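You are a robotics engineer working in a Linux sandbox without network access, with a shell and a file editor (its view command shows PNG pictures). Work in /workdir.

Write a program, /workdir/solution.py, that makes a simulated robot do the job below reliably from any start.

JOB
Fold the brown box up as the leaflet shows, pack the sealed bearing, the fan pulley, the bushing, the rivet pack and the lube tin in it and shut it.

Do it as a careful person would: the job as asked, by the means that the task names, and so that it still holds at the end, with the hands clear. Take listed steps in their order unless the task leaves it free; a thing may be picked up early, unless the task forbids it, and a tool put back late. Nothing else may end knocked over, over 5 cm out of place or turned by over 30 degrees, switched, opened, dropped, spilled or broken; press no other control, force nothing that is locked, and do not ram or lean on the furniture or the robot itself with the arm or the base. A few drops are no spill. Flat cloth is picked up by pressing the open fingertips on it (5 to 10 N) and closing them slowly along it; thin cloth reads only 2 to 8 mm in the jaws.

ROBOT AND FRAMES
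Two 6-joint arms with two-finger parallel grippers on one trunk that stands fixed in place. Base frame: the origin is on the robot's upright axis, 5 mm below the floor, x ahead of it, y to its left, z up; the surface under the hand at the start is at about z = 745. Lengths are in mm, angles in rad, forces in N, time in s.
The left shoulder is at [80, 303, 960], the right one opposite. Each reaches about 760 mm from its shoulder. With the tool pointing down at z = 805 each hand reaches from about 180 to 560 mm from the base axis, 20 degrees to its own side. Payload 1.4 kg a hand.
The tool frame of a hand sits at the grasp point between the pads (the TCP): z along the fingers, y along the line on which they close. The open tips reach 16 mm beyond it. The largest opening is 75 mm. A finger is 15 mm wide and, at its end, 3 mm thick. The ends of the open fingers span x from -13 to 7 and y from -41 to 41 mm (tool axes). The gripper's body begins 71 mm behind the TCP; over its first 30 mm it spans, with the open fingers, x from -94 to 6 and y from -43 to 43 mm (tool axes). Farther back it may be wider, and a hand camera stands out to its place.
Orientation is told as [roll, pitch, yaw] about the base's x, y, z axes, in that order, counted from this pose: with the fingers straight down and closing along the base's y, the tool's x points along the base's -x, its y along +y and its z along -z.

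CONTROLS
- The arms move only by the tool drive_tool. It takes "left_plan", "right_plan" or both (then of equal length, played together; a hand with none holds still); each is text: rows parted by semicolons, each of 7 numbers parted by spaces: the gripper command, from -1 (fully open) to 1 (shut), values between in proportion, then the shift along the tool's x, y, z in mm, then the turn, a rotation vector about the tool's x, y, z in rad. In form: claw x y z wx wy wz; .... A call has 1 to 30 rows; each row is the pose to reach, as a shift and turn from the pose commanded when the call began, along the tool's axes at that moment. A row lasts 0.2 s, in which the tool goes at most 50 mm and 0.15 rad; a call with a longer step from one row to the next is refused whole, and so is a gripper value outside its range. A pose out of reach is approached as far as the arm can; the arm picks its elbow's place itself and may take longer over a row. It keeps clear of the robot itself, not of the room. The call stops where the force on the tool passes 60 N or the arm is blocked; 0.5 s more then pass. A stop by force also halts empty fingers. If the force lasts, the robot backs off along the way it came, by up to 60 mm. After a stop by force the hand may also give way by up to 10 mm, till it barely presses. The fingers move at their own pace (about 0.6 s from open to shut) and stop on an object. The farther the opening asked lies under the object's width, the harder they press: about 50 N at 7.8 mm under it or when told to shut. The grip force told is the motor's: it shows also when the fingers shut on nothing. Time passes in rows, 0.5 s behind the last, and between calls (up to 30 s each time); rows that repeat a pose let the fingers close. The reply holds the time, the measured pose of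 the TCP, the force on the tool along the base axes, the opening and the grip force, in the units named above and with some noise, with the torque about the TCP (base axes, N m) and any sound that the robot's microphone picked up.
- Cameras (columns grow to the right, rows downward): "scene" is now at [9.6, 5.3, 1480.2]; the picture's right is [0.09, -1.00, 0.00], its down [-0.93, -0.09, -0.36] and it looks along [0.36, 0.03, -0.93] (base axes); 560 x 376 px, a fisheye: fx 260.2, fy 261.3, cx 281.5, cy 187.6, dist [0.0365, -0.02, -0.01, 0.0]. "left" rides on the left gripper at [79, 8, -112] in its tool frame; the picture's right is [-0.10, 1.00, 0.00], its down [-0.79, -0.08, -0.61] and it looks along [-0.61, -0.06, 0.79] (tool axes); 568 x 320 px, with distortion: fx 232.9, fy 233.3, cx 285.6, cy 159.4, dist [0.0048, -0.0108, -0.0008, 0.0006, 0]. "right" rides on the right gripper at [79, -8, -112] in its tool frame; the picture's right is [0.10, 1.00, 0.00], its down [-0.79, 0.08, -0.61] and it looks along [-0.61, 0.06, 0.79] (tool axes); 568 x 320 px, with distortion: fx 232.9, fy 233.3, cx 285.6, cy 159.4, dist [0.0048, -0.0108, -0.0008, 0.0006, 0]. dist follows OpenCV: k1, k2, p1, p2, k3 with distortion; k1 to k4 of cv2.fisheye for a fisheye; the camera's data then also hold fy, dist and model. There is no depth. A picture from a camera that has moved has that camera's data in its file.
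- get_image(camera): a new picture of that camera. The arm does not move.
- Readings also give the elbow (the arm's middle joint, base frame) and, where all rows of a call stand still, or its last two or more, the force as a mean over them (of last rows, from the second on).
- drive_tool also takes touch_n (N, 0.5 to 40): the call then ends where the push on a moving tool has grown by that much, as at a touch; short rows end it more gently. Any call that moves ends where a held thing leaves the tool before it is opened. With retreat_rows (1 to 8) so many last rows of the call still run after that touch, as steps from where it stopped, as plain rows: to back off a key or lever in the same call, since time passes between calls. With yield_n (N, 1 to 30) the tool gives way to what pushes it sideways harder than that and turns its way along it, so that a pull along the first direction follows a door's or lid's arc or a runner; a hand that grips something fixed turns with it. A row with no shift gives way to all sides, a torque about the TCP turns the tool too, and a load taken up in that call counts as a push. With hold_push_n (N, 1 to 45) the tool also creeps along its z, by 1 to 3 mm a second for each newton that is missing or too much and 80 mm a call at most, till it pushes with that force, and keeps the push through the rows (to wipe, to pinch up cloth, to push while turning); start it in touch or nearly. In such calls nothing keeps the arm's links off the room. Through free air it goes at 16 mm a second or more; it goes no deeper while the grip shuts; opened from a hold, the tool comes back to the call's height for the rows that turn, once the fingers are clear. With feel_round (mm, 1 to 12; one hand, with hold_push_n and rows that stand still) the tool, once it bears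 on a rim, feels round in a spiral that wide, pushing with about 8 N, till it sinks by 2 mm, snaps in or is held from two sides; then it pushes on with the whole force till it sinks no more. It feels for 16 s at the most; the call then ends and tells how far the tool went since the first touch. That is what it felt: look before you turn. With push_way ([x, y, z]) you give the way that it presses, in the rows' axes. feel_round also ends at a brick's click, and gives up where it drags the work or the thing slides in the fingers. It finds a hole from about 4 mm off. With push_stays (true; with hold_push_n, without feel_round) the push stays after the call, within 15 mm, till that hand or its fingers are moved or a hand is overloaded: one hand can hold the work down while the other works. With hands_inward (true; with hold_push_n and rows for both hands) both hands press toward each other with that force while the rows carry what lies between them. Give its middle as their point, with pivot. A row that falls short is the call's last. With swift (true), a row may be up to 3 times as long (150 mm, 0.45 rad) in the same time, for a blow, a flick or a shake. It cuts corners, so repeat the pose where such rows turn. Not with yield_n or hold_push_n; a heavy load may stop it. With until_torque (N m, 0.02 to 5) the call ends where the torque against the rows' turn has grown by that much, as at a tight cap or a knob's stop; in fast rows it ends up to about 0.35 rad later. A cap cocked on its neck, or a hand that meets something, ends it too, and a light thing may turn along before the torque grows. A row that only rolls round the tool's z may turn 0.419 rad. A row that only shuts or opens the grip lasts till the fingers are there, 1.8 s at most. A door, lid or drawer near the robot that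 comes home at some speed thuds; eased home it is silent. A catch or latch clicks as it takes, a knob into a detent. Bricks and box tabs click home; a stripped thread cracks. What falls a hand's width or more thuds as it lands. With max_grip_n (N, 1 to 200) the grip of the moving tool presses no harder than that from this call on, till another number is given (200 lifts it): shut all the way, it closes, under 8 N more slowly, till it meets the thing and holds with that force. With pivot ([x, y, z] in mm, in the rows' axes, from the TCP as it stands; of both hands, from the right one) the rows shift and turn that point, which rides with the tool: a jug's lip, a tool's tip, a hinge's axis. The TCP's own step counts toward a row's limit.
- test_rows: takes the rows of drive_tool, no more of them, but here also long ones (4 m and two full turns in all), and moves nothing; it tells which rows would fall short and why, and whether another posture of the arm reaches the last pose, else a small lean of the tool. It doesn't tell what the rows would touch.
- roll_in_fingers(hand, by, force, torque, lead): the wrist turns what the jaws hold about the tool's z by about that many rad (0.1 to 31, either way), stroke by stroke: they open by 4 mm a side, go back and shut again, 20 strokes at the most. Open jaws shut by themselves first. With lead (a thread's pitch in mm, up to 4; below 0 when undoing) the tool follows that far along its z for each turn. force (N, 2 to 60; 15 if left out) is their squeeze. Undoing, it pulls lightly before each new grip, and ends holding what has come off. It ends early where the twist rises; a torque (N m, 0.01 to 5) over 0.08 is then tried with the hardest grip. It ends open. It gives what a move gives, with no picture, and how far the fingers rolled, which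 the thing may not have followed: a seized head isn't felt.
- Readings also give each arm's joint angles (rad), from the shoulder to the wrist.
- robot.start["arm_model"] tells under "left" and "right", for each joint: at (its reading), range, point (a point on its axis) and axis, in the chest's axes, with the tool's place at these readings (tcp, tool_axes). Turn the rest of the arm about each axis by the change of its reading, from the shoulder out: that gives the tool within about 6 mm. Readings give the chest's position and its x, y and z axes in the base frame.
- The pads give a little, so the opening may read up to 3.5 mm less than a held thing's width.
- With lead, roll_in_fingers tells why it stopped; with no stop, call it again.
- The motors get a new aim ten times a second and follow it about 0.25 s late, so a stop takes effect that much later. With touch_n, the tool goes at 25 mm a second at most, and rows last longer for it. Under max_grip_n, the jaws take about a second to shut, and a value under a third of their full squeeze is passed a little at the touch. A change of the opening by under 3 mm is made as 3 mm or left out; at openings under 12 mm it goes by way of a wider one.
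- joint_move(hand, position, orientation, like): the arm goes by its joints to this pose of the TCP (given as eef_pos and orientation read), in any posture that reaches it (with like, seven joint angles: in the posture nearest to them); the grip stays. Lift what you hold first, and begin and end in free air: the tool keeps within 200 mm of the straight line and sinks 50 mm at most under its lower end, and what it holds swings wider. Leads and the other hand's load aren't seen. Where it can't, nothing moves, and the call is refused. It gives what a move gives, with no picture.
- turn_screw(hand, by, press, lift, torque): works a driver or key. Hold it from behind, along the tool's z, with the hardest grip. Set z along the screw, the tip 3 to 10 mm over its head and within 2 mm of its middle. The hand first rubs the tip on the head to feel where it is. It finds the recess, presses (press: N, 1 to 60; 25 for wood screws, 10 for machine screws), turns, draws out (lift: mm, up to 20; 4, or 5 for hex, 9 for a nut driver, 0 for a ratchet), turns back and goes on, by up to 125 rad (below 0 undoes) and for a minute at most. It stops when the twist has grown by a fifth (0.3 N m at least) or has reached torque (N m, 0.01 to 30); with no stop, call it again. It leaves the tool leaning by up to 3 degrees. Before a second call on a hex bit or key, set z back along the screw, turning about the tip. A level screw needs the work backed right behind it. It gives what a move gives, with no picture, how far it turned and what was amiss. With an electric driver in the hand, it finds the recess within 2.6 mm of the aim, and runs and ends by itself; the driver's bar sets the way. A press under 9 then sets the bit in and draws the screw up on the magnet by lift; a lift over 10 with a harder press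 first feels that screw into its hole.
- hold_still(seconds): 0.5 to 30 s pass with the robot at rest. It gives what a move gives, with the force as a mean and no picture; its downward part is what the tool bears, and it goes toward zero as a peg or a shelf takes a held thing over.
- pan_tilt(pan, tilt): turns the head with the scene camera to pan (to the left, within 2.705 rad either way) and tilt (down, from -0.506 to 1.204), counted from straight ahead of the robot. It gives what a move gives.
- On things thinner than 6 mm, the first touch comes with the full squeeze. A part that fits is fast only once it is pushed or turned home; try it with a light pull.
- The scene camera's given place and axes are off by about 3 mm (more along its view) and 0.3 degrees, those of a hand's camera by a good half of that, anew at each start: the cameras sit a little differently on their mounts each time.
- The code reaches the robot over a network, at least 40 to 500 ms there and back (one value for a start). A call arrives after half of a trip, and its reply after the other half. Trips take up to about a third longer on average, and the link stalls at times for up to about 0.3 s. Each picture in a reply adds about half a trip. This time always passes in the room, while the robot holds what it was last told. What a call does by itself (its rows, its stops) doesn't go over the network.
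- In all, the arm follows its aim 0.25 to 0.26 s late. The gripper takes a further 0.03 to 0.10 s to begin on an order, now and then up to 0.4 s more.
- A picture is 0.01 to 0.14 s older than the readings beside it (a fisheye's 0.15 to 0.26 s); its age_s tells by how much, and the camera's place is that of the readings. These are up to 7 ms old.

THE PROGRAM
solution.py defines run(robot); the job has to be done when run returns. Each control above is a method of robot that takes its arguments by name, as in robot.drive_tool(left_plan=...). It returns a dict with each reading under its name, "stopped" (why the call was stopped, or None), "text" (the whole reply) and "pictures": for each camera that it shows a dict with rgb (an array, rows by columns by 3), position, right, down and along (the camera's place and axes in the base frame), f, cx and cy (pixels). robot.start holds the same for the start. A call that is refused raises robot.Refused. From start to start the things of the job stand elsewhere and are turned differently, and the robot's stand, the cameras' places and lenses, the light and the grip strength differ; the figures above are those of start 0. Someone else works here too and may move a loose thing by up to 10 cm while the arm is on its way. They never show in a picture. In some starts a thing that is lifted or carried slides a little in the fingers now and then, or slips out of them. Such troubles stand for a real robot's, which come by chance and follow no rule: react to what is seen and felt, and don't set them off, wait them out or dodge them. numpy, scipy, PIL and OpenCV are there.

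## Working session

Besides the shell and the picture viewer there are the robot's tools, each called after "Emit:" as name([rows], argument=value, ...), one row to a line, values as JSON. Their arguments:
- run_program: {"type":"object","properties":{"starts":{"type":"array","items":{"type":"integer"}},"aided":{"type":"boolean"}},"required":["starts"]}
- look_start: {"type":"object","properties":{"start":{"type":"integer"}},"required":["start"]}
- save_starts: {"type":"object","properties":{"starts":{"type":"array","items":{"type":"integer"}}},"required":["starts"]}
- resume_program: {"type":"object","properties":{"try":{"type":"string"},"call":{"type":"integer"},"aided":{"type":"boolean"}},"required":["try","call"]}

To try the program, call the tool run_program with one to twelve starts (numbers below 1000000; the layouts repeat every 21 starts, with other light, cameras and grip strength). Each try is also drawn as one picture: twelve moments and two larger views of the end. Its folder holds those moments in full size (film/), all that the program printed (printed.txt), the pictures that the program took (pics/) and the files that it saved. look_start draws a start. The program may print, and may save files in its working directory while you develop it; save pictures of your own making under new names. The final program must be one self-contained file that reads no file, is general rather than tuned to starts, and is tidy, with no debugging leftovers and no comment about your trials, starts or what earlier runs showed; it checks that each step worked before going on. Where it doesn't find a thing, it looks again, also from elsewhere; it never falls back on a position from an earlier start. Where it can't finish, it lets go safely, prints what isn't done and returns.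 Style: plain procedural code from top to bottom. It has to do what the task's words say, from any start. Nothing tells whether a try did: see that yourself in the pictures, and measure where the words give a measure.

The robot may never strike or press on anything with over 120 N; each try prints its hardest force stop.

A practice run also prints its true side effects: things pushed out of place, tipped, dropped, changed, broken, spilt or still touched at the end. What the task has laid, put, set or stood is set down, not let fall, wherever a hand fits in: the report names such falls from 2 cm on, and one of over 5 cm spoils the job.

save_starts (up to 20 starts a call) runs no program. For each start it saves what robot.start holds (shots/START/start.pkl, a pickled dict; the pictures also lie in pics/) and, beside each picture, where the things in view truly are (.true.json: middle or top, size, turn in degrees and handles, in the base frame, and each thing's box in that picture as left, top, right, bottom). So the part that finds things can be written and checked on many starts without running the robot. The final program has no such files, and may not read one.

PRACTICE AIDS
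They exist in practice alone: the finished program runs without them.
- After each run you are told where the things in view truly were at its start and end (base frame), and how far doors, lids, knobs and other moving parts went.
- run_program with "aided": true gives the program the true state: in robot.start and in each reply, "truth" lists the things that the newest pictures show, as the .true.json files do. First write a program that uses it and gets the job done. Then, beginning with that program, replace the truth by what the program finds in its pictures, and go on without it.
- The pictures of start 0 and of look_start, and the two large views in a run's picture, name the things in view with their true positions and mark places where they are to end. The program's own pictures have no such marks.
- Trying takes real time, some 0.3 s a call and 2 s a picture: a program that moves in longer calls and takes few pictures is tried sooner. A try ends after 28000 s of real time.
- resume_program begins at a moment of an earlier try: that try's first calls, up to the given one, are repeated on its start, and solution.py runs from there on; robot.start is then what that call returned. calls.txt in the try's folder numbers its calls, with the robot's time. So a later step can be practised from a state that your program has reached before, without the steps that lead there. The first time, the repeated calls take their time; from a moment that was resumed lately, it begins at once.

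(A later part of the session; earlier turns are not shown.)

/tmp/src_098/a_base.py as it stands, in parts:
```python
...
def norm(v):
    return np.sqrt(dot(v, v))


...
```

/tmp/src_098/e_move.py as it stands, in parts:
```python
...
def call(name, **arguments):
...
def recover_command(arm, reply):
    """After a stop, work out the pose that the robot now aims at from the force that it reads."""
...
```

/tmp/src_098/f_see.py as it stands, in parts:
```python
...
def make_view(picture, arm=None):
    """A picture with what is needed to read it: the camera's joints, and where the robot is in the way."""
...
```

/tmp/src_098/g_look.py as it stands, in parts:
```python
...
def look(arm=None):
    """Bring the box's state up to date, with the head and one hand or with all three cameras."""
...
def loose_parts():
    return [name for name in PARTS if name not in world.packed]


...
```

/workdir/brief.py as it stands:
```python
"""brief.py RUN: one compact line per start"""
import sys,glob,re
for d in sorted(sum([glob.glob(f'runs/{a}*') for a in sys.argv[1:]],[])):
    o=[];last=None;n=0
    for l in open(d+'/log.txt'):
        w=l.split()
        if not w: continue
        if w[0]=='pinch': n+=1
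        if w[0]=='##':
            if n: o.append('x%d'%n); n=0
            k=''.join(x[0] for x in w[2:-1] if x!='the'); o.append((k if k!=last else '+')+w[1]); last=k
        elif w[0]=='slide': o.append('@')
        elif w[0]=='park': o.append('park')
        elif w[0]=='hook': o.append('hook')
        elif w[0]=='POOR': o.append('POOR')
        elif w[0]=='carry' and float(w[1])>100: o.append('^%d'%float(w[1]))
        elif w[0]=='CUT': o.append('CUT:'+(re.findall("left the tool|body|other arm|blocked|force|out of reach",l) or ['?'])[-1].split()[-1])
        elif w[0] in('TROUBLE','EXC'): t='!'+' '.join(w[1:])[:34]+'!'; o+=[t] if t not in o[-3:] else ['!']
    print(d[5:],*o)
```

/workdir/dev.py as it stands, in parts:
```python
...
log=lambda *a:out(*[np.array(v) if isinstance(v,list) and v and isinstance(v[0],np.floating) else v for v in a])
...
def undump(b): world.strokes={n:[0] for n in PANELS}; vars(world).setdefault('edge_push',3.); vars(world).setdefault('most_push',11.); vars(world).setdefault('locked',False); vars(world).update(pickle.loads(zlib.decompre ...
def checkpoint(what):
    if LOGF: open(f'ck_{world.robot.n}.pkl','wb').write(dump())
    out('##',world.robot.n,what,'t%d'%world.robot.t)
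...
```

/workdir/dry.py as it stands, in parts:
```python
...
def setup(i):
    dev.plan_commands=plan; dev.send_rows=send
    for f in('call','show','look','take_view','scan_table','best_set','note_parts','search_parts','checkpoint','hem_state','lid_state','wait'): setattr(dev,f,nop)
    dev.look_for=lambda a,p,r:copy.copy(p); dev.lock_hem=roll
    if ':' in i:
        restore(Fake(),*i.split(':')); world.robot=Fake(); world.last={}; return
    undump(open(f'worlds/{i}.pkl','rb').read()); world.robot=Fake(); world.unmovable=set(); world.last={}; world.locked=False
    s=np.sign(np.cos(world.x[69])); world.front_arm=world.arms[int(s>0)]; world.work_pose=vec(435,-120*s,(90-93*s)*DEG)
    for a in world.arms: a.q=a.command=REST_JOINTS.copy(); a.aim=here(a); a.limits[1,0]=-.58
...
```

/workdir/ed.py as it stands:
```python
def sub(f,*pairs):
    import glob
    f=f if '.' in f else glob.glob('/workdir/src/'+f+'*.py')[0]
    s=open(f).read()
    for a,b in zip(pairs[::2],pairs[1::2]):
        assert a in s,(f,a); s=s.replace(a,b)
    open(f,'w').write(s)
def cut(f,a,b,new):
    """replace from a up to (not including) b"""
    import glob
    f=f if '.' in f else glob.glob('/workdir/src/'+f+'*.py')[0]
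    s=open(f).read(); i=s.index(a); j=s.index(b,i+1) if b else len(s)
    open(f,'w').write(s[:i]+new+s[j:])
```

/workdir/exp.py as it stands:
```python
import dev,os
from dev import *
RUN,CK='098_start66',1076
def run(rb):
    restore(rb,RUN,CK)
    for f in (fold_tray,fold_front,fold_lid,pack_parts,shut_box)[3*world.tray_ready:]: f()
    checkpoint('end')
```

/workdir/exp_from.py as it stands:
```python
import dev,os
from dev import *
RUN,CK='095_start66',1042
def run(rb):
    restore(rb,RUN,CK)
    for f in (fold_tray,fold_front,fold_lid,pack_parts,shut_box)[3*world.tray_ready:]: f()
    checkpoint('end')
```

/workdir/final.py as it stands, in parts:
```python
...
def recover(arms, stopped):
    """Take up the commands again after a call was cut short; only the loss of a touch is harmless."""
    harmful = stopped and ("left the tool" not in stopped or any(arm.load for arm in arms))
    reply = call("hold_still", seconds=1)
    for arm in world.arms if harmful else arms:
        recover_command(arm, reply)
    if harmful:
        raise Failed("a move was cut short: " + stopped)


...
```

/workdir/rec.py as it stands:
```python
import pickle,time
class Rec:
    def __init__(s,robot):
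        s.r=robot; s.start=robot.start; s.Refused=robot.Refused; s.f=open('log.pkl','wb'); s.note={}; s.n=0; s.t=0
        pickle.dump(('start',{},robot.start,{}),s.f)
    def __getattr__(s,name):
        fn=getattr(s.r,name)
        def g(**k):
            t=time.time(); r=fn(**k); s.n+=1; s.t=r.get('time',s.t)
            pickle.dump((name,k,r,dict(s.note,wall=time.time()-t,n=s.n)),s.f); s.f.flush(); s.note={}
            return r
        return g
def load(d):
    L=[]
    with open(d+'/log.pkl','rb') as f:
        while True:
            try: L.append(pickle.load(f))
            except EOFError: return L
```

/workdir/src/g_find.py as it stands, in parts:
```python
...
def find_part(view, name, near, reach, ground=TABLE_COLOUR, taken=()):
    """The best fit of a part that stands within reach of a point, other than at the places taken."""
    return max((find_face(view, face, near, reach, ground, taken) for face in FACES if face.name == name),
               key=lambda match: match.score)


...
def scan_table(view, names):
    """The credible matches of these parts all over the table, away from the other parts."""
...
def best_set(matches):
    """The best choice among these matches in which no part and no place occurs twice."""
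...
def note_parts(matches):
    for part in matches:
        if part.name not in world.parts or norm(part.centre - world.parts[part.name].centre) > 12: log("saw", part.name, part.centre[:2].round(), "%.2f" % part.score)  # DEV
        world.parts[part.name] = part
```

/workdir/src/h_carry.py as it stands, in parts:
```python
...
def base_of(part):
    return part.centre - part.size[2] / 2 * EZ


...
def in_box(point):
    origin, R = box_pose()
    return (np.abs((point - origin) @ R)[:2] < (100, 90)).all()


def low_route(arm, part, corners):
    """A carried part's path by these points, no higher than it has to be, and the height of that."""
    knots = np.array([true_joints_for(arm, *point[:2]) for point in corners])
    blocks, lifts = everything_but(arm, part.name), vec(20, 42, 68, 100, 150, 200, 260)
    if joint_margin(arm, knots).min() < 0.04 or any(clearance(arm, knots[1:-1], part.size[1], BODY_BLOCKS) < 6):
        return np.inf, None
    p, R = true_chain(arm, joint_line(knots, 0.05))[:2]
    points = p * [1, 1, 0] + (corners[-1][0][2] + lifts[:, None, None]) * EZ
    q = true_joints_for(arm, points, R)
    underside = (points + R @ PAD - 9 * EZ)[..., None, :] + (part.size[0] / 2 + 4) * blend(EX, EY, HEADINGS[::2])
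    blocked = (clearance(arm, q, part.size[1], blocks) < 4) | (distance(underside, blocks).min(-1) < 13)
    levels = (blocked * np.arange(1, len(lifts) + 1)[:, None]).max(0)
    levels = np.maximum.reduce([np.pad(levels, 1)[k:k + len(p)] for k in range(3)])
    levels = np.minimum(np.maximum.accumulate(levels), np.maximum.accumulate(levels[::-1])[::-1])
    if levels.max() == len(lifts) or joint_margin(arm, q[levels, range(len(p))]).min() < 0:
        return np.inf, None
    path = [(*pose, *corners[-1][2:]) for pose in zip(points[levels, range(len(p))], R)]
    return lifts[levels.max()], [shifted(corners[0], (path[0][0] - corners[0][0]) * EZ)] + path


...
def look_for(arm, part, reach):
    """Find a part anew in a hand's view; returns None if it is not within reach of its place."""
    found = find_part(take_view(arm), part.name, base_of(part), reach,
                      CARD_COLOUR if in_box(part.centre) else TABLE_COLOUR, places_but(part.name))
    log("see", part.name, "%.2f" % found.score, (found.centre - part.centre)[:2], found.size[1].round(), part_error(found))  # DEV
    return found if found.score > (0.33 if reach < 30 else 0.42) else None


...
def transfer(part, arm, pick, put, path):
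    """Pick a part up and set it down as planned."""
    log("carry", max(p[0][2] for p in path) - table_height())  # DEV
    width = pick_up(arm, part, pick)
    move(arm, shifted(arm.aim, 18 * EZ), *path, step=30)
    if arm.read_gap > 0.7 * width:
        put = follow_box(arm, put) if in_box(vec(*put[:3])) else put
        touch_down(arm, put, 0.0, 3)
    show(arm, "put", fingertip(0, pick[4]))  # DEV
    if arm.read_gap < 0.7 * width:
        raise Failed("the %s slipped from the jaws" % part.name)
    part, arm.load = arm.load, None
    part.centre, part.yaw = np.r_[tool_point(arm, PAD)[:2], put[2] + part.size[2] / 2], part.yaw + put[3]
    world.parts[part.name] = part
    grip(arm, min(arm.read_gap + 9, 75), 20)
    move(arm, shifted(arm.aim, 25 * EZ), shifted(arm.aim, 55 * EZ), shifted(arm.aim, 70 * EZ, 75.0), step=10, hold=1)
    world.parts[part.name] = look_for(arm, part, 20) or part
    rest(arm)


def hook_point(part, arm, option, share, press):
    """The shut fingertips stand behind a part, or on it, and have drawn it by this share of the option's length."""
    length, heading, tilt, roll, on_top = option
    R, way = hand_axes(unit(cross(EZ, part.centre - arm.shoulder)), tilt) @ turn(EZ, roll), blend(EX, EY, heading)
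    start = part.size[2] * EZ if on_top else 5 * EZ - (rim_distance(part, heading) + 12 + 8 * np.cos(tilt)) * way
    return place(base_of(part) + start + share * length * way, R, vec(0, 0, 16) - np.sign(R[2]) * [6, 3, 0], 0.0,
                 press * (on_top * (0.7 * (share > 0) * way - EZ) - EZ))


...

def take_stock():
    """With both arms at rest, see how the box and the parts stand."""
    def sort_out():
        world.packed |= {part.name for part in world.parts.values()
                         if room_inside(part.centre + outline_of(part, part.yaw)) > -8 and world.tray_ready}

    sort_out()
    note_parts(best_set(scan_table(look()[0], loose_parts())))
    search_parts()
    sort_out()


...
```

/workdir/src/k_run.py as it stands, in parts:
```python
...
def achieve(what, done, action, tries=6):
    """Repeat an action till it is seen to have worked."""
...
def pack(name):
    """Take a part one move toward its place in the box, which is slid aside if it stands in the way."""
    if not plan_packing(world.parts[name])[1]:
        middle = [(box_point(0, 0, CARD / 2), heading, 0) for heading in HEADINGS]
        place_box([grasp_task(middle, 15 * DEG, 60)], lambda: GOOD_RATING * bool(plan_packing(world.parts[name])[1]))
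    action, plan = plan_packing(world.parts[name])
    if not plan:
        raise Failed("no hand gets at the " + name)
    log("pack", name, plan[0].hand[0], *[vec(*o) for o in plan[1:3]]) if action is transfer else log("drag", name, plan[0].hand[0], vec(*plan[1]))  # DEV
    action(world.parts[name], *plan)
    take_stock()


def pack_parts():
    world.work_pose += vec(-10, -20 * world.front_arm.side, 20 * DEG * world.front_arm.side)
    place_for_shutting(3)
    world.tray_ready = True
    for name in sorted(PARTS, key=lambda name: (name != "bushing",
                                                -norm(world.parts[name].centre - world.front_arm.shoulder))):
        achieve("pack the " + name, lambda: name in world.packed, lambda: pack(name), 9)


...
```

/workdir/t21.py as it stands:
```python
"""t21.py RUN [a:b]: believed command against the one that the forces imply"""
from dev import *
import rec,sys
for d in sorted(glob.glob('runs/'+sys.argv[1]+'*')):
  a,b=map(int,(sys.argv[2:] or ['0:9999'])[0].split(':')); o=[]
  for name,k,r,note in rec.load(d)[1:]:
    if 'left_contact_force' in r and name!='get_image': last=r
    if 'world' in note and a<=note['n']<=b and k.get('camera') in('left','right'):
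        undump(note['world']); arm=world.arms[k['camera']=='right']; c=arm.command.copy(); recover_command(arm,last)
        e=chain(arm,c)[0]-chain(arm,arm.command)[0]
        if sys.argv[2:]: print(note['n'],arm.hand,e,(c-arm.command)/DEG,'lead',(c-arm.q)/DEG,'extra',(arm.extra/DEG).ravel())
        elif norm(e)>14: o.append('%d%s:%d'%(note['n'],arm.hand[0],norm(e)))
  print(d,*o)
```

```bash
cd /workdir && cat src/b_arm.py | sed -n 1,200p
```

```text
# ---------------------------------------------------------------- arm model

JOINTS = [0, 1, 3, 4, 5, 6]
SHOULDER = vec(60, 300, 0)                              # the left one, from the chest
SHOULDER_OUT, UPPER_ARM, FOREARM, FOREARM_BEND, WRIST = 20, 264, 252.2, 0.2402, 74
WRIST_TO_TCP = vec(44, 0, 166.3)
LINK_MASS = vec(0.1, 1.4, 1.0, 0.45, 0.35, 0.9)
STIFFNESS = vec(80, 80, 80, 10, 10, 10)                 # N m per rad of command lead
FRICTION = vec(7, 5, 9, 13, 17, 12) * 1e-3              # lead that sets an unloaded joint moving
LOAD_FRICTION = vec(2, 2.4, 2.2, 12, 12, 12) * 1e-3     # more lead per N m of load
LASH_TORQUE = vec(0.3, 0.3, 0.3, 0.1, 0.1, 0.1)
NO_FORCE = np.zeros(6)                                  # a force, and the tool point it acts at

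# An arm's calibration: joint zeros, flex, backlash, shoulder shift and tilt, camera mount.
ZERO, FLEX, LASH, SHIFT, TILT, MOUNT = (slice(0, 6), slice(6, 12), slice(12, 18), slice(18, 21),
                                        slice(21, 24), slice(24, 30))
CAL_MEAN = np.r_[np.zeros(6), -1e-3 * vec(1, 1, 1, 5, 5, 5), np.full(6, -1e-3), np.zeros(12)]
CAL_SPREAD = np.r_[vec(20, 20, 20, 45, 45, 45) * 1e-3, vec(0.5, 0.5, 0.6, 3, 3, 3) * 1e-3,
                   np.full(6, 1e-3), 12, 10, 8, 0.015, 0.015, 1e-4, 1.8, 1.8, 2.0, np.full(3, 0.004)]


def make_arm(start, hand, first_index):
    side = 1 if hand == "left" else -1
    arm = SimpleNamespace(
        hand=hand, side=side, cal=slice(first_index, first_index + len(CAL_MEAN)),
        shoulder=np.array(start["chest position"]) + SHOULDER * [1, side, 1],
        limits=np.array(start["arm_model"][hand]["range"])[JOINTS],
        extra=np.zeros((2, 6)), gap=75.0, way=np.zeros(6), load=None)
    arm.limits[1, 0] = -0.58                            # farther back, the upper arm meets the trunk
    read_arm(arm, start)
    arm.command = arm.q.copy()
    return arm


def chain(arm, q):
    """Nominal tool position and axes, joint points and joint axes."""
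    q1, q2, q3, q4, q5, q6 = np.moveaxis(q, -1, 0)
    out, across = blend(EX, EY, -arm.side * q1), blend(EY, -EX, -arm.side * q1)
    shoulder = arm.shoulder + SHOULDER_OUT * out
    elbow = shoulder + UPPER_ARM * blend(EZ, out, q2)
    wrist = elbow + FOREARM * blend(EZ, out, q2 + q3 - FOREARM_BEND)
    ahead = blend(EZ, out, q2 + q3 + q4)
    under = cross(across, ahead)
    hand = wrist + WRIST * ahead
    z = blend(ahead, across, arm.side * (q5 - np.pi / 2))
    x = blend(under, cross(z, under), -arm.side * q6)
    R = np.stack([x, cross(z, x), z], -1)
    points = np.stack([arm.shoulder + 0 * out, shoulder, elbow, wrist, hand - 58 * under, hand], -2)
    axes = np.stack([0 * out - arm.side * EZ, across, across, across, -arm.side * under,
                     -arm.side * z], -2)
    return hand + R @ WRIST_TO_TCP, R, points, axes


def solve_joints(arm, p, R):
    """Nominal inverse kinematics; a pose beyond the reach gives an elbow bent the wrong way."""
    hand = p - R @ WRIST_TO_TCP - arm.shoulder
    heading = np.arctan2(hand[..., 1], hand[..., 0])
    out, across = blend(EX, EY, heading), blend(EY, -EX, heading)
    x, z = R[..., 0], R[..., 2]
    slope = np.pi - np.arctan2(dot(z, out), -z[..., 2])
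    ahead = blend(EZ, out, slope)
    under = cross(across, ahead)
    wrist = hand - WRIST * ahead - SHOULDER_OUT * out
    cosine = (dot(wrist, wrist) - UPPER_ARM ** 2 - FOREARM ** 2) / (2 * UPPER_ARM * FOREARM)
    bend = np.arccos(np.clip(cosine, -1, 1)) - np.maximum(cosine - 1, 0)
    q2 = np.arctan2(dot(wrist, out), wrist[..., 2]) \
        - np.arctan2(FOREARM * np.sin(bend), UPPER_ARM + FOREARM * np.cos(bend))
    q3 = bend + FOREARM_BEND
    return np.stack([-arm.side * heading, q2, q3, slope - q2 - q3,
                     np.pi / 2 + arm.side * np.arcsin(np.clip(dot(z, across), -1, 1)),
                     -arm.side * np.arctan2(dot(x, cross(z, under)), dot(x, under))], -1)


def joint_loads(arm, q, force=NO_FORCE):
    """Motor torques that bear the arm's weight, and those that exert a force at the fingertips."""
    p, R, points, axes = chain(arm, q)
    centres = (points[..., [1, 1, 2, 5, 5, 5], :] + points[..., [1, 2, 3, 5, 5, 5], :]) / 2
    centres[..., 5, :] += R @ vec(12, 0, 45)
    outer = np.triu(np.ones((6, 6))) * LINK_MASS
    weight = 9.81e-3 * cross(axes, outer @ centres - outer.sum(1)[:, None] * points)[..., 2]
    contact = (p + apply(R, force[..., 3:]))[..., None, :]
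    return weight, 1e-3 * dot(cross(axes, contact - points), force[..., None, :3])


def strain(arm, q, push):
    """How near a push comes to the command lead at which the robot takes the arm for blocked."""
    lead = push / STIFFNESS
    return np.maximum(np.abs(lead).max(-1) / 0.29, norm(chain(arm, q + lead)[0] - chain(arm, q)[0]) / 160)


def joint_error(cal, torque):
    """True minus read joint angles."""
    return cal[..., ZERO] + cal[..., FLEX] * torque + cal[..., LASH] * np.tanh(torque / LASH_TORQUE)


def true_chain(arm, q, cal=None):
    """Tool position, tool axes and joint points in the room, for true joint angles."""
    cal = world.x[arm.cal] if cal is None else cal
    p, R, points, _ = chain(arm, q)
    tilt, origin = rot(cal[..., TILT]), arm.shoulder + cal[..., SHIFT]
    return (apply(tilt, p - arm.shoulder) + origin, tilt @ R,
            (points - arm.shoulder) @ inverse(tilt) + origin[..., None, :])


def true_joints_for(arm, p, R):
    cal = world.x[arm.cal]
    back = rot(-cal[TILT])
    return solve_joints(arm, apply(back, p - cal[SHIFT] - arm.shoulder) + arm.shoulder, back @ R)


def motor_torque(arm):
    return joint_loads(arm, arm.q)[0] + STIFFNESS * (arm.command - arm.q)


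def true_joints(arm):
    return arm.q + joint_error(world.x[arm.cal], motor_torque(arm))


def tool_pose(arm):
    return true_chain(arm, true_joints(arm))[:2]


def tool_point(arm, point):
    p, R = tool_pose(arm)
    return p + R @ point


def read_arm(arm, reply):
    arm.read_p = np.array(reply[arm.hand + "_eef_pos"])
    arm.read_R = Rotation.from_euler("xyz", reply[arm.hand + "_orientation"]).as_matrix() @ TOOL_DOWN
    arm.q = solve_joints(arm, arm.read_p, arm.read_R)
    arm.read_gap = reply[arm.hand + "_finger_gap"]
    arm.read_grip = reply[arm.hand + "_grip_force"]
```

```bash
cd /workdir && cat > /tmp/t.py <<'E'
from dev import *
import re
for d in sorted(glob.glob('runs/095*')):
    o=[]
    for f in sorted(glob.glob(d+'/ck_*'),key=lambda f:int(re.findall(r'ck_(\d+)',f)[0])):
        undump(open(f,'rb').read()); e=np.array([a.extra for a in world.arms])/DEG
        o.append('%d:%.0f'%(np.abs(e).max((0,1)).argmax()+1,10*np.abs(e).max()))
    print(d[-2:],*o[::2])
E
./py /tmp/t.py; ./py t21.py 095_start66 | cut -c1-600;  ./py t21.py 095_start69 | cut -c1-600
```

```text
65 3:6 4:9 4:10 4:6 6:6 6:8 4:7 3:20 3:19 3:18 3:22 3:32 3:32 3:33
66 4:5 4:9 4:8 4:7 6:6 4:7 4:8 4:15 3:29 3:19 3:26 3:22 3:22 3:22 3:22 3:22
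67 6:5 6:5 6:6 2:9 2:6 2:6 3:5 4:11 2:12 4:11 2:9 2:9 4:9 4:9 2:9
68 3:4 4:6 4:6 4:6 2:5 2:5 2:7 2:6 2:6 4:9 4:5 2:6 4:6 4:6
69 5:4 3:7 4:8 2:5 2:7 2:6 4:8 2:8 3:6 4:6 4:6 6:7 6:10
70 6:6 4:7 4:7 4:7 2:5 3:8 4:6 4:9 4:12 4:10 4:8 4:7 4:11
71 6:6 4:9 4:10 4:8 6:6 6:5 4:7 4:6 4:7 4:7 4:10 4:10 4:8
73 6:5 4:6 4:6 3:7 2:6 2:5 4:9 4:9 4:9 4:9 4:9
runs/095_start66 14l:16 16l:24 18l:14 20l:53 22l:28 24l:44 26l:23 28l:21 31r:15 33r:33 35r:21 37r:16 39r:19 41r:41 43r:20 45r:56 53r:26 104r:15 146r:24 191r:15 199r:14 207r:14 215r:14 231r:25 262r:16 275r:14 291r:26 302r:15 337r:24 353r:15 378r:34 387r:14 410r:37 418r:18 429r:23 436r:16 447l:30 454l:16 463l:25 477l:37 484l:17 495l:36 502l:16 511r:18 523r:23 557r:21 623r:14 628l:15 634r:18 654r:16 657r:19 669l:36 757l:14 782r:15 794l:30 821l:25 837l:17 845l:16 853l:17 863l:19 870l:29 909l:16 928r:16 962l:21 976l:53 987r:32 1001r:25 1005r:17 1022l:28 1032l:54 1038l:18
runs/095_start69 16l:37 20l:25 22l:22 26l:14 28l:33 33r:44 35r:17 37r:40 39r:22 41r:26 43r:15 45r:37 53r:23 112r:16 146r:17 180r:17 187r:35 225r:14 233r:15 255r:16 268r:19 274r:37 278r:25 286r:21 289r:20 305l:29 317r:35 363r:15 370r:19 408r:15 415r:14 448r:25 456r:16 462r:15 467r:23 485l:31 492l:17 515l:34 522l:20 533r:26 540r:15 549r:21 660l:19 720l:15 733l:14 737r:17 740r:23 752l:21 767l:16 780l:14 798l:21 805l:21 840l:14 870l:21 895r:23 906r:22 916r:26 922r:18 928l:23 942l:47 948l:20 966l:53 972l:21 975l:18 978r:37 982r:38 987r:42 993r:16 999r:14 1003r:14 1008r:42 1014r:19 1023l:23 1027l:14
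```

```bash
cd /workdir && cat rec.py | head -40; cat > /tmp/t.py <<'E'
from dev import *
import rec
for d in ('runs/095_start65','runs/095_start66'):
  o=[];last=np.zeros((2,2))
  for name,k,r,note in rec.load(d)[1:]:
    if 'world' in note:
        undump(note['world']); e=np.array([a.extra[:,2] for a in world.arms])/DEG
        for i,j in np.argwhere(np.abs(e-last)>.35): o.append('%d%s%s%.1f'%(note['n'],'lr'[i],'+-'[j]+'=',e[i,j])); last[i,j]=e[i,j]
    if name=='joint_move': o.append('JM'+k['hand'][0])
  print(*o)
E
./py /tmp/t.py; python brief.py 095_start65
```

```text
import pickle,time
class Rec:
    def __init__(s,robot):
        s.r=robot; s.start=robot.start; s.Refused=robot.Refused; s.f=open('log.pkl','wb'); s.note={}; s.n=0; s.t=0
        pickle.dump(('start',{},robot.start,{}),s.f)
    def __getattr__(s,name):
        fn=getattr(s.r,name)
        def g(**k):
            t=time.time(); r=fn(**k); s.n+=1; s.t=r.get('time',s.t)
            pickle.dump((name,k,r,dict(s.note,wall=time.time()-t,n=s.n)),s.f); s.f.flush(); s.note={}
            return r
        return g
def load(d):
    L=[]
    with open(d+'/log.pkl','rb') as f:
        while True:
            try: L.append(pickle.load(f))
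            except EOFError: return L
JMl JMr 43r-=0.4 45r+=-0.6 72l+=-0.5 216l+=-0.0 224l+=-0.4 263r+=-0.1 319r-=0.0 360r+=0.5 374r+=-0.1 390r+=0.3 398r-=0.4 473r+=-0.1 533r-=0.1 JMr 620l+=0.3 620l-=0.7 626l-=1.1 675l+=0.8 704l+=1.1 704l-=1.6 744l-=2.0 797l+=1.8 821l+=2.5 842l+=2.1 888l+=1.4 920l+=1.0 990l+=1.5 999l+=2.0 1008l+=1.5 1012l-=2.7 1020l-=3.2 1084r-=-0.3
JMl JMr 26l+=-0.5 33r-=-0.5 41r-=-0.0 JMl JMr 198r-=-0.4 214r+=-0.4 301r-=0.0 JMl JMr 377r-=-0.5 422r+=-0.1 483l+=-0.0 522r-=-0.1 JMr 633l-=0.7 656r-=-0.5 668l-=1.2 695l+=0.7 739l+=1.6 739l-=2.0 764l+=2.0 764l-=2.4 793l-=2.9 820l+=2.7 836l+=3.2 865l+=2.6 908l+=2.3 908l-=2.6 923l+=1.8 955l-=1.9 975l-=2.6 987r-=-0.1 1022l-=2.2
095_start65 fls49 x8 +229 x1 frs246 @ park park x8 +403 x3 flfe437 frfe456 flbe475 +493 frbe511 +529 ffw547 CUT:tool x1 +587 liw610 @ flw647 x5 frw762 @ x4 ff844 x3 ll890 @ rbw922 @ @ pb962 prp984 plt1010 hook +1018 pfp1041 hook +1049 psb1071 sl1095 e1129
```

```bash
cd /workdir && cat > /tmp/t.py <<'E'
from dev import *
import rec
L=rec.load('runs/095_start65')[1:]
for name,k,r,note in L:
    if note['n'] in (15,16,17,32,33,34): print(note['n'],name,'world' in note,r.get('left_contact_force'),r.get('right_contact_force'))
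    if r.get('stopped'): print(note['n'],name,list(k),r['stopped']); n0=note['n']
for name,k,r,note in L:
    if -2<=note['n']-n0<=4: print(note['n'],name,[a for a in k if 'plan' in a],r.get('left_eef_pos'),r.get('left_contact_force'),r.get('right_contact_force'))
E
./py /tmp/t.py; grep -n "snapshot" src/*.py
```

```text
15 drive_tool False [1.8, -0.4, -1.2] [0.1, 0.6, 1.5]
16 get_image True None None
17 drive_tool False [-6.7, 0.8, -0.8] [-0.1, 0.6, 1.6]
32 drive_tool False [2.2, -1.1, 1.5] [-6.1, -4.3, -1.6]
33 get_image True None None
34 drive_tool False [1.9, -0.2, 1.0] [2.6, 3.4, -1.4]
577 drive_tool ['right_plan', 'max_grip_n'] stopped in row 25 (right hand): the held thing left the tool; the commanded pose is now the measured one
575 drive_tool ['right_plan'] [190.2, 320.5, 957.6] [1.6, 0.1, 1.2] [-0.7, 1.7, 29.1]
576 drive_tool ['right_plan'] [190.2, 320.5, 957.6] [1.6, 0.2, 0.7] [-0.9, 2.2, 28.1]
577 drive_tool ['right_plan'] [190.5, 320.2, 957.7] [1.1, 0.0, 0.5] [1.3, 1.8, 3.8]
578 hold_still [] [190.5, 320.1, 957.7] [0.0, -0.4, -0.5] [0.2, 1.7, 4.8]
579 drive_tool ['right_plan'] [190.5, 320.1, 957.7] [-0.3, 0.4, -0.6] [3.1, 1.7, -0.9]
580 drive_tool ['right_plan'] [190.5, 320.1, 957.7] [0.4, -0.3, 0.2] [0.0, 0.4, -2.0]
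581 joint_move [] [190.5, 320.1, 957.7] [0.5, 0.2, -0.8] [0.5, 0.6, -0.2]
src/f_see.py:70:    world.robot.note = snapshot()  # DEV
```

```bash
cd /workdir && cat > /tmp/e.py <<'E'
from ed import *
sub('e_move','''    """Take up the commands again after a call was cut short; only the loss of a touch is harmless."""
    harmful = stopped and ("left the tool" not in stopped or any(arm.load for arm in arms))
    reply = call("hold_still", seconds=1)
    for arm in world.arms if harmful else arms:
        recover_command(arm, reply)
    if harmful:
''','''    """Take up the commands again after a call fell short. A stop resets both arms; only a lost touch is harmless."""
    reply = call("hold_still", seconds=1)
    for arm in world.arms if stopped else arms:
        recover_command(arm, reply)
    if stopped and ("left the tool" not in stopped or any(arm.load for arm in arms)):
''')
sub('h_carry','np.maximum.reduce([np.pad(levels, 1)[k:k + len(p)] for k in range(3)])','(levels * (norm(p - p[:, None]) < 30)).max(1)',
'''    world.parts[part.name] = look_for(arm, part, 20) or part
''','''    if in_box(part.centre):
        look(arm)
    world.parts[part.name] = look_for(arm, part, 20) or part
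''','press * (on_top * (0.7 * (share > 0) * way - EZ) - EZ)','press * (on_top * ((share > 0) * way - 1.7 * EZ) - EZ)')
E
./py /tmp/e.py; sed -n '/^def look(/,/^def /p' src/g_look.py; cat > /tmp/t.py <<'E'
from dev import *
import rec,re
for d in sorted(glob.glob('runs/09[359]*')+glob.glob('runs/089*')):
    m=re.findall(r'## (\d+) shut the lid',open(d+'/log.txt').read())
    if not m: continue
    x=[x for x in rec.load(d)[1:] if x[3]['n']<=int(m[0]) and x[1].get('camera')=='scene'][-1]
    undump(open(f'{d}/ck_{m[0]}.pkl','rb').read()); v=make_view(x[2]['pictures']['scene'],None)
    print(d[-2:],*['%s%.2f/%d'%(n[0],f.score,norm(f.centre-p.centre)) for n,p in sorted(world.parts.items()) for f in [find_part(v,n,base_of(p),25,CARD_COLOUR)]],'| table',*['%s%.2f%s'%(f.name[0],f.score,'' if in_box(f.centre) else '!') for f in best_set(scan_table(v,list(PARTS)))])
E
./py /tmp/t.py
```

```text
def look(arm=None):
    """Bring the box's state up to date, with the head and one hand or with all three cameras."""
    views = [add_evidence(take_view(camera)) for camera in [None] + ([arm] if arm else world.arms)]
    quality = fit_box(views)
    if quality < 0.7:
        log("POOR %.2f" % quality)  # DEV
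        doubt_all()
        quality = fit_box(views)
    compare(quality)  # DEV
    if quality < 0.5:
        raise Failed("the box does not look as it should")
    return views


def loose_parts():
57 b0.47/5 f0.52/2 l0.86/5 r0.72/5 s0.60/2 | table l0.62 r0.61 b0.60
58 b0.43/7 f0.63/0 l0.82/11 r0.74/0 s0.72/0 | table r0.60 l0.60 b0.60
62 b0.31/7 f0.73/5 l0.84/5 r0.76/5 s0.58/5 | table f0.59! r0.58 l0.58
42 b0.47/5 f0.65/3 l0.79/3 r0.84/2 s0.55/7 | table r0.73 b0.68 l0.62
48 b0.49/5 f0.80/7 l0.86/5 r0.72/3 s0.53/3 | table l0.63 b0.60 r0.56
59 b0.45/10 f0.73/2 l0.77/5 r0.85/2 s0.50/0 | table r0.68 l0.63
61 b0.52/7 f0.78/9 l0.72/5 r0.81/0 s0.49/2 | table r0.68 b0.61 l0.56
65 b0.37/5 f0.83/5 l0.80/2 r0.81/12 s0.62/2 | table r0.69
67 b0.42/5 f0.77/0 l0.81/3 r0.81/3 s0.61/2 | table r0.74 b0.60 l0.59
68 b0.52/5 f0.82/5 l0.82/2 r0.83/3 s0.58/3 | table b0.70 r0.70 l0.66
69 b0.46/5 f0.80/5 l0.86/5 r0.73/0 s0.61/2 | table b0.66 l0.66 r0.62
70 b0.50/2 f0.62/2 l0.74/0 r0.84/2 s0.57/3 | table r0.69 b0.59 l0.59
71 b0.47/2 f0.82/2 l0.74/2 r0.82/3 s0.57/0 | table r0.69 b0.66
66 b0.52/2 f0.73/5 l0.78/2 r0.24/24 s0.44/5 | table r0.77! b0.73 l0.58
```

```bash
cd /workdir && cat > /tmp/e.py <<'E'
from ed import *
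sub('h_carry','''def take_stock():
    """With both arms at rest, see how the box and the parts stand."""
''','''def take_stock(check_contents=False):
    """With both arms at rest, see how the box and the parts stand."""
''','''    note_parts(best_set(scan_table(look()[0], loose_parts())))
''','''    view = look()[0]
    for name in sorted(world.packed) if check_contents else ():
        if all(find_part(view, name, base_of(world.parts[name]), 25, ground).score < 0.36
               for ground in (CARD_COLOUR, TABLE_COLOUR)):
            log("UNPACKED", name)  # DEV
            world.packed.remove(name)
            del world.parts[name]
    note_parts(best_set(scan_table(view, loose_parts())))
''')
sub('k_run','''    action(world.parts[name], *plan)
    take_stock()
''','''    action(world.parts[name], *plan)
    take_stock(check_contents=True)
''','''    for name in sorted(PARTS, key=lambda name: (name != "bushing",
                                                -norm(world.parts[name].centre - world.front_arm.shoulder))):
        achieve("pack the " + name, lambda: name in world.packed, lambda: pack(name), 9)
''','''    farthest_first = sorted(PARTS, key=lambda name: -norm(world.parts[name].centre - world.front_arm.shoulder))
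    for name in ["bushing"] + 2 * farthest_first:
        achieve("pack the " + name, lambda: name in world.packed, lambda: pack(name), 14)
''')
sub('brief.py',"elif w[0]=='POOR': o.append('POOR')","elif w[0] in('POOR','UNPACKED'): o.append(w[0])")
sub('dry.py',"dev.lock_hem=roll","dev.lock_hem=roll; dev.find_part=lambda *a:SimpleNamespace(score=1)")
E
./py /tmp/e.py; sed -n '/^def loose_parts/,/^$/p' src/g_look.py; ./py dry.py 095_start66:1042; cp exp_full.py exp.py
```

```text
def loose_parts():
    return [name for name in PARTS if name not in world.packed]

095_start66:1042 drag:rl pack:rl pack:fr pack:sr | | calls 73 cpu 9
```

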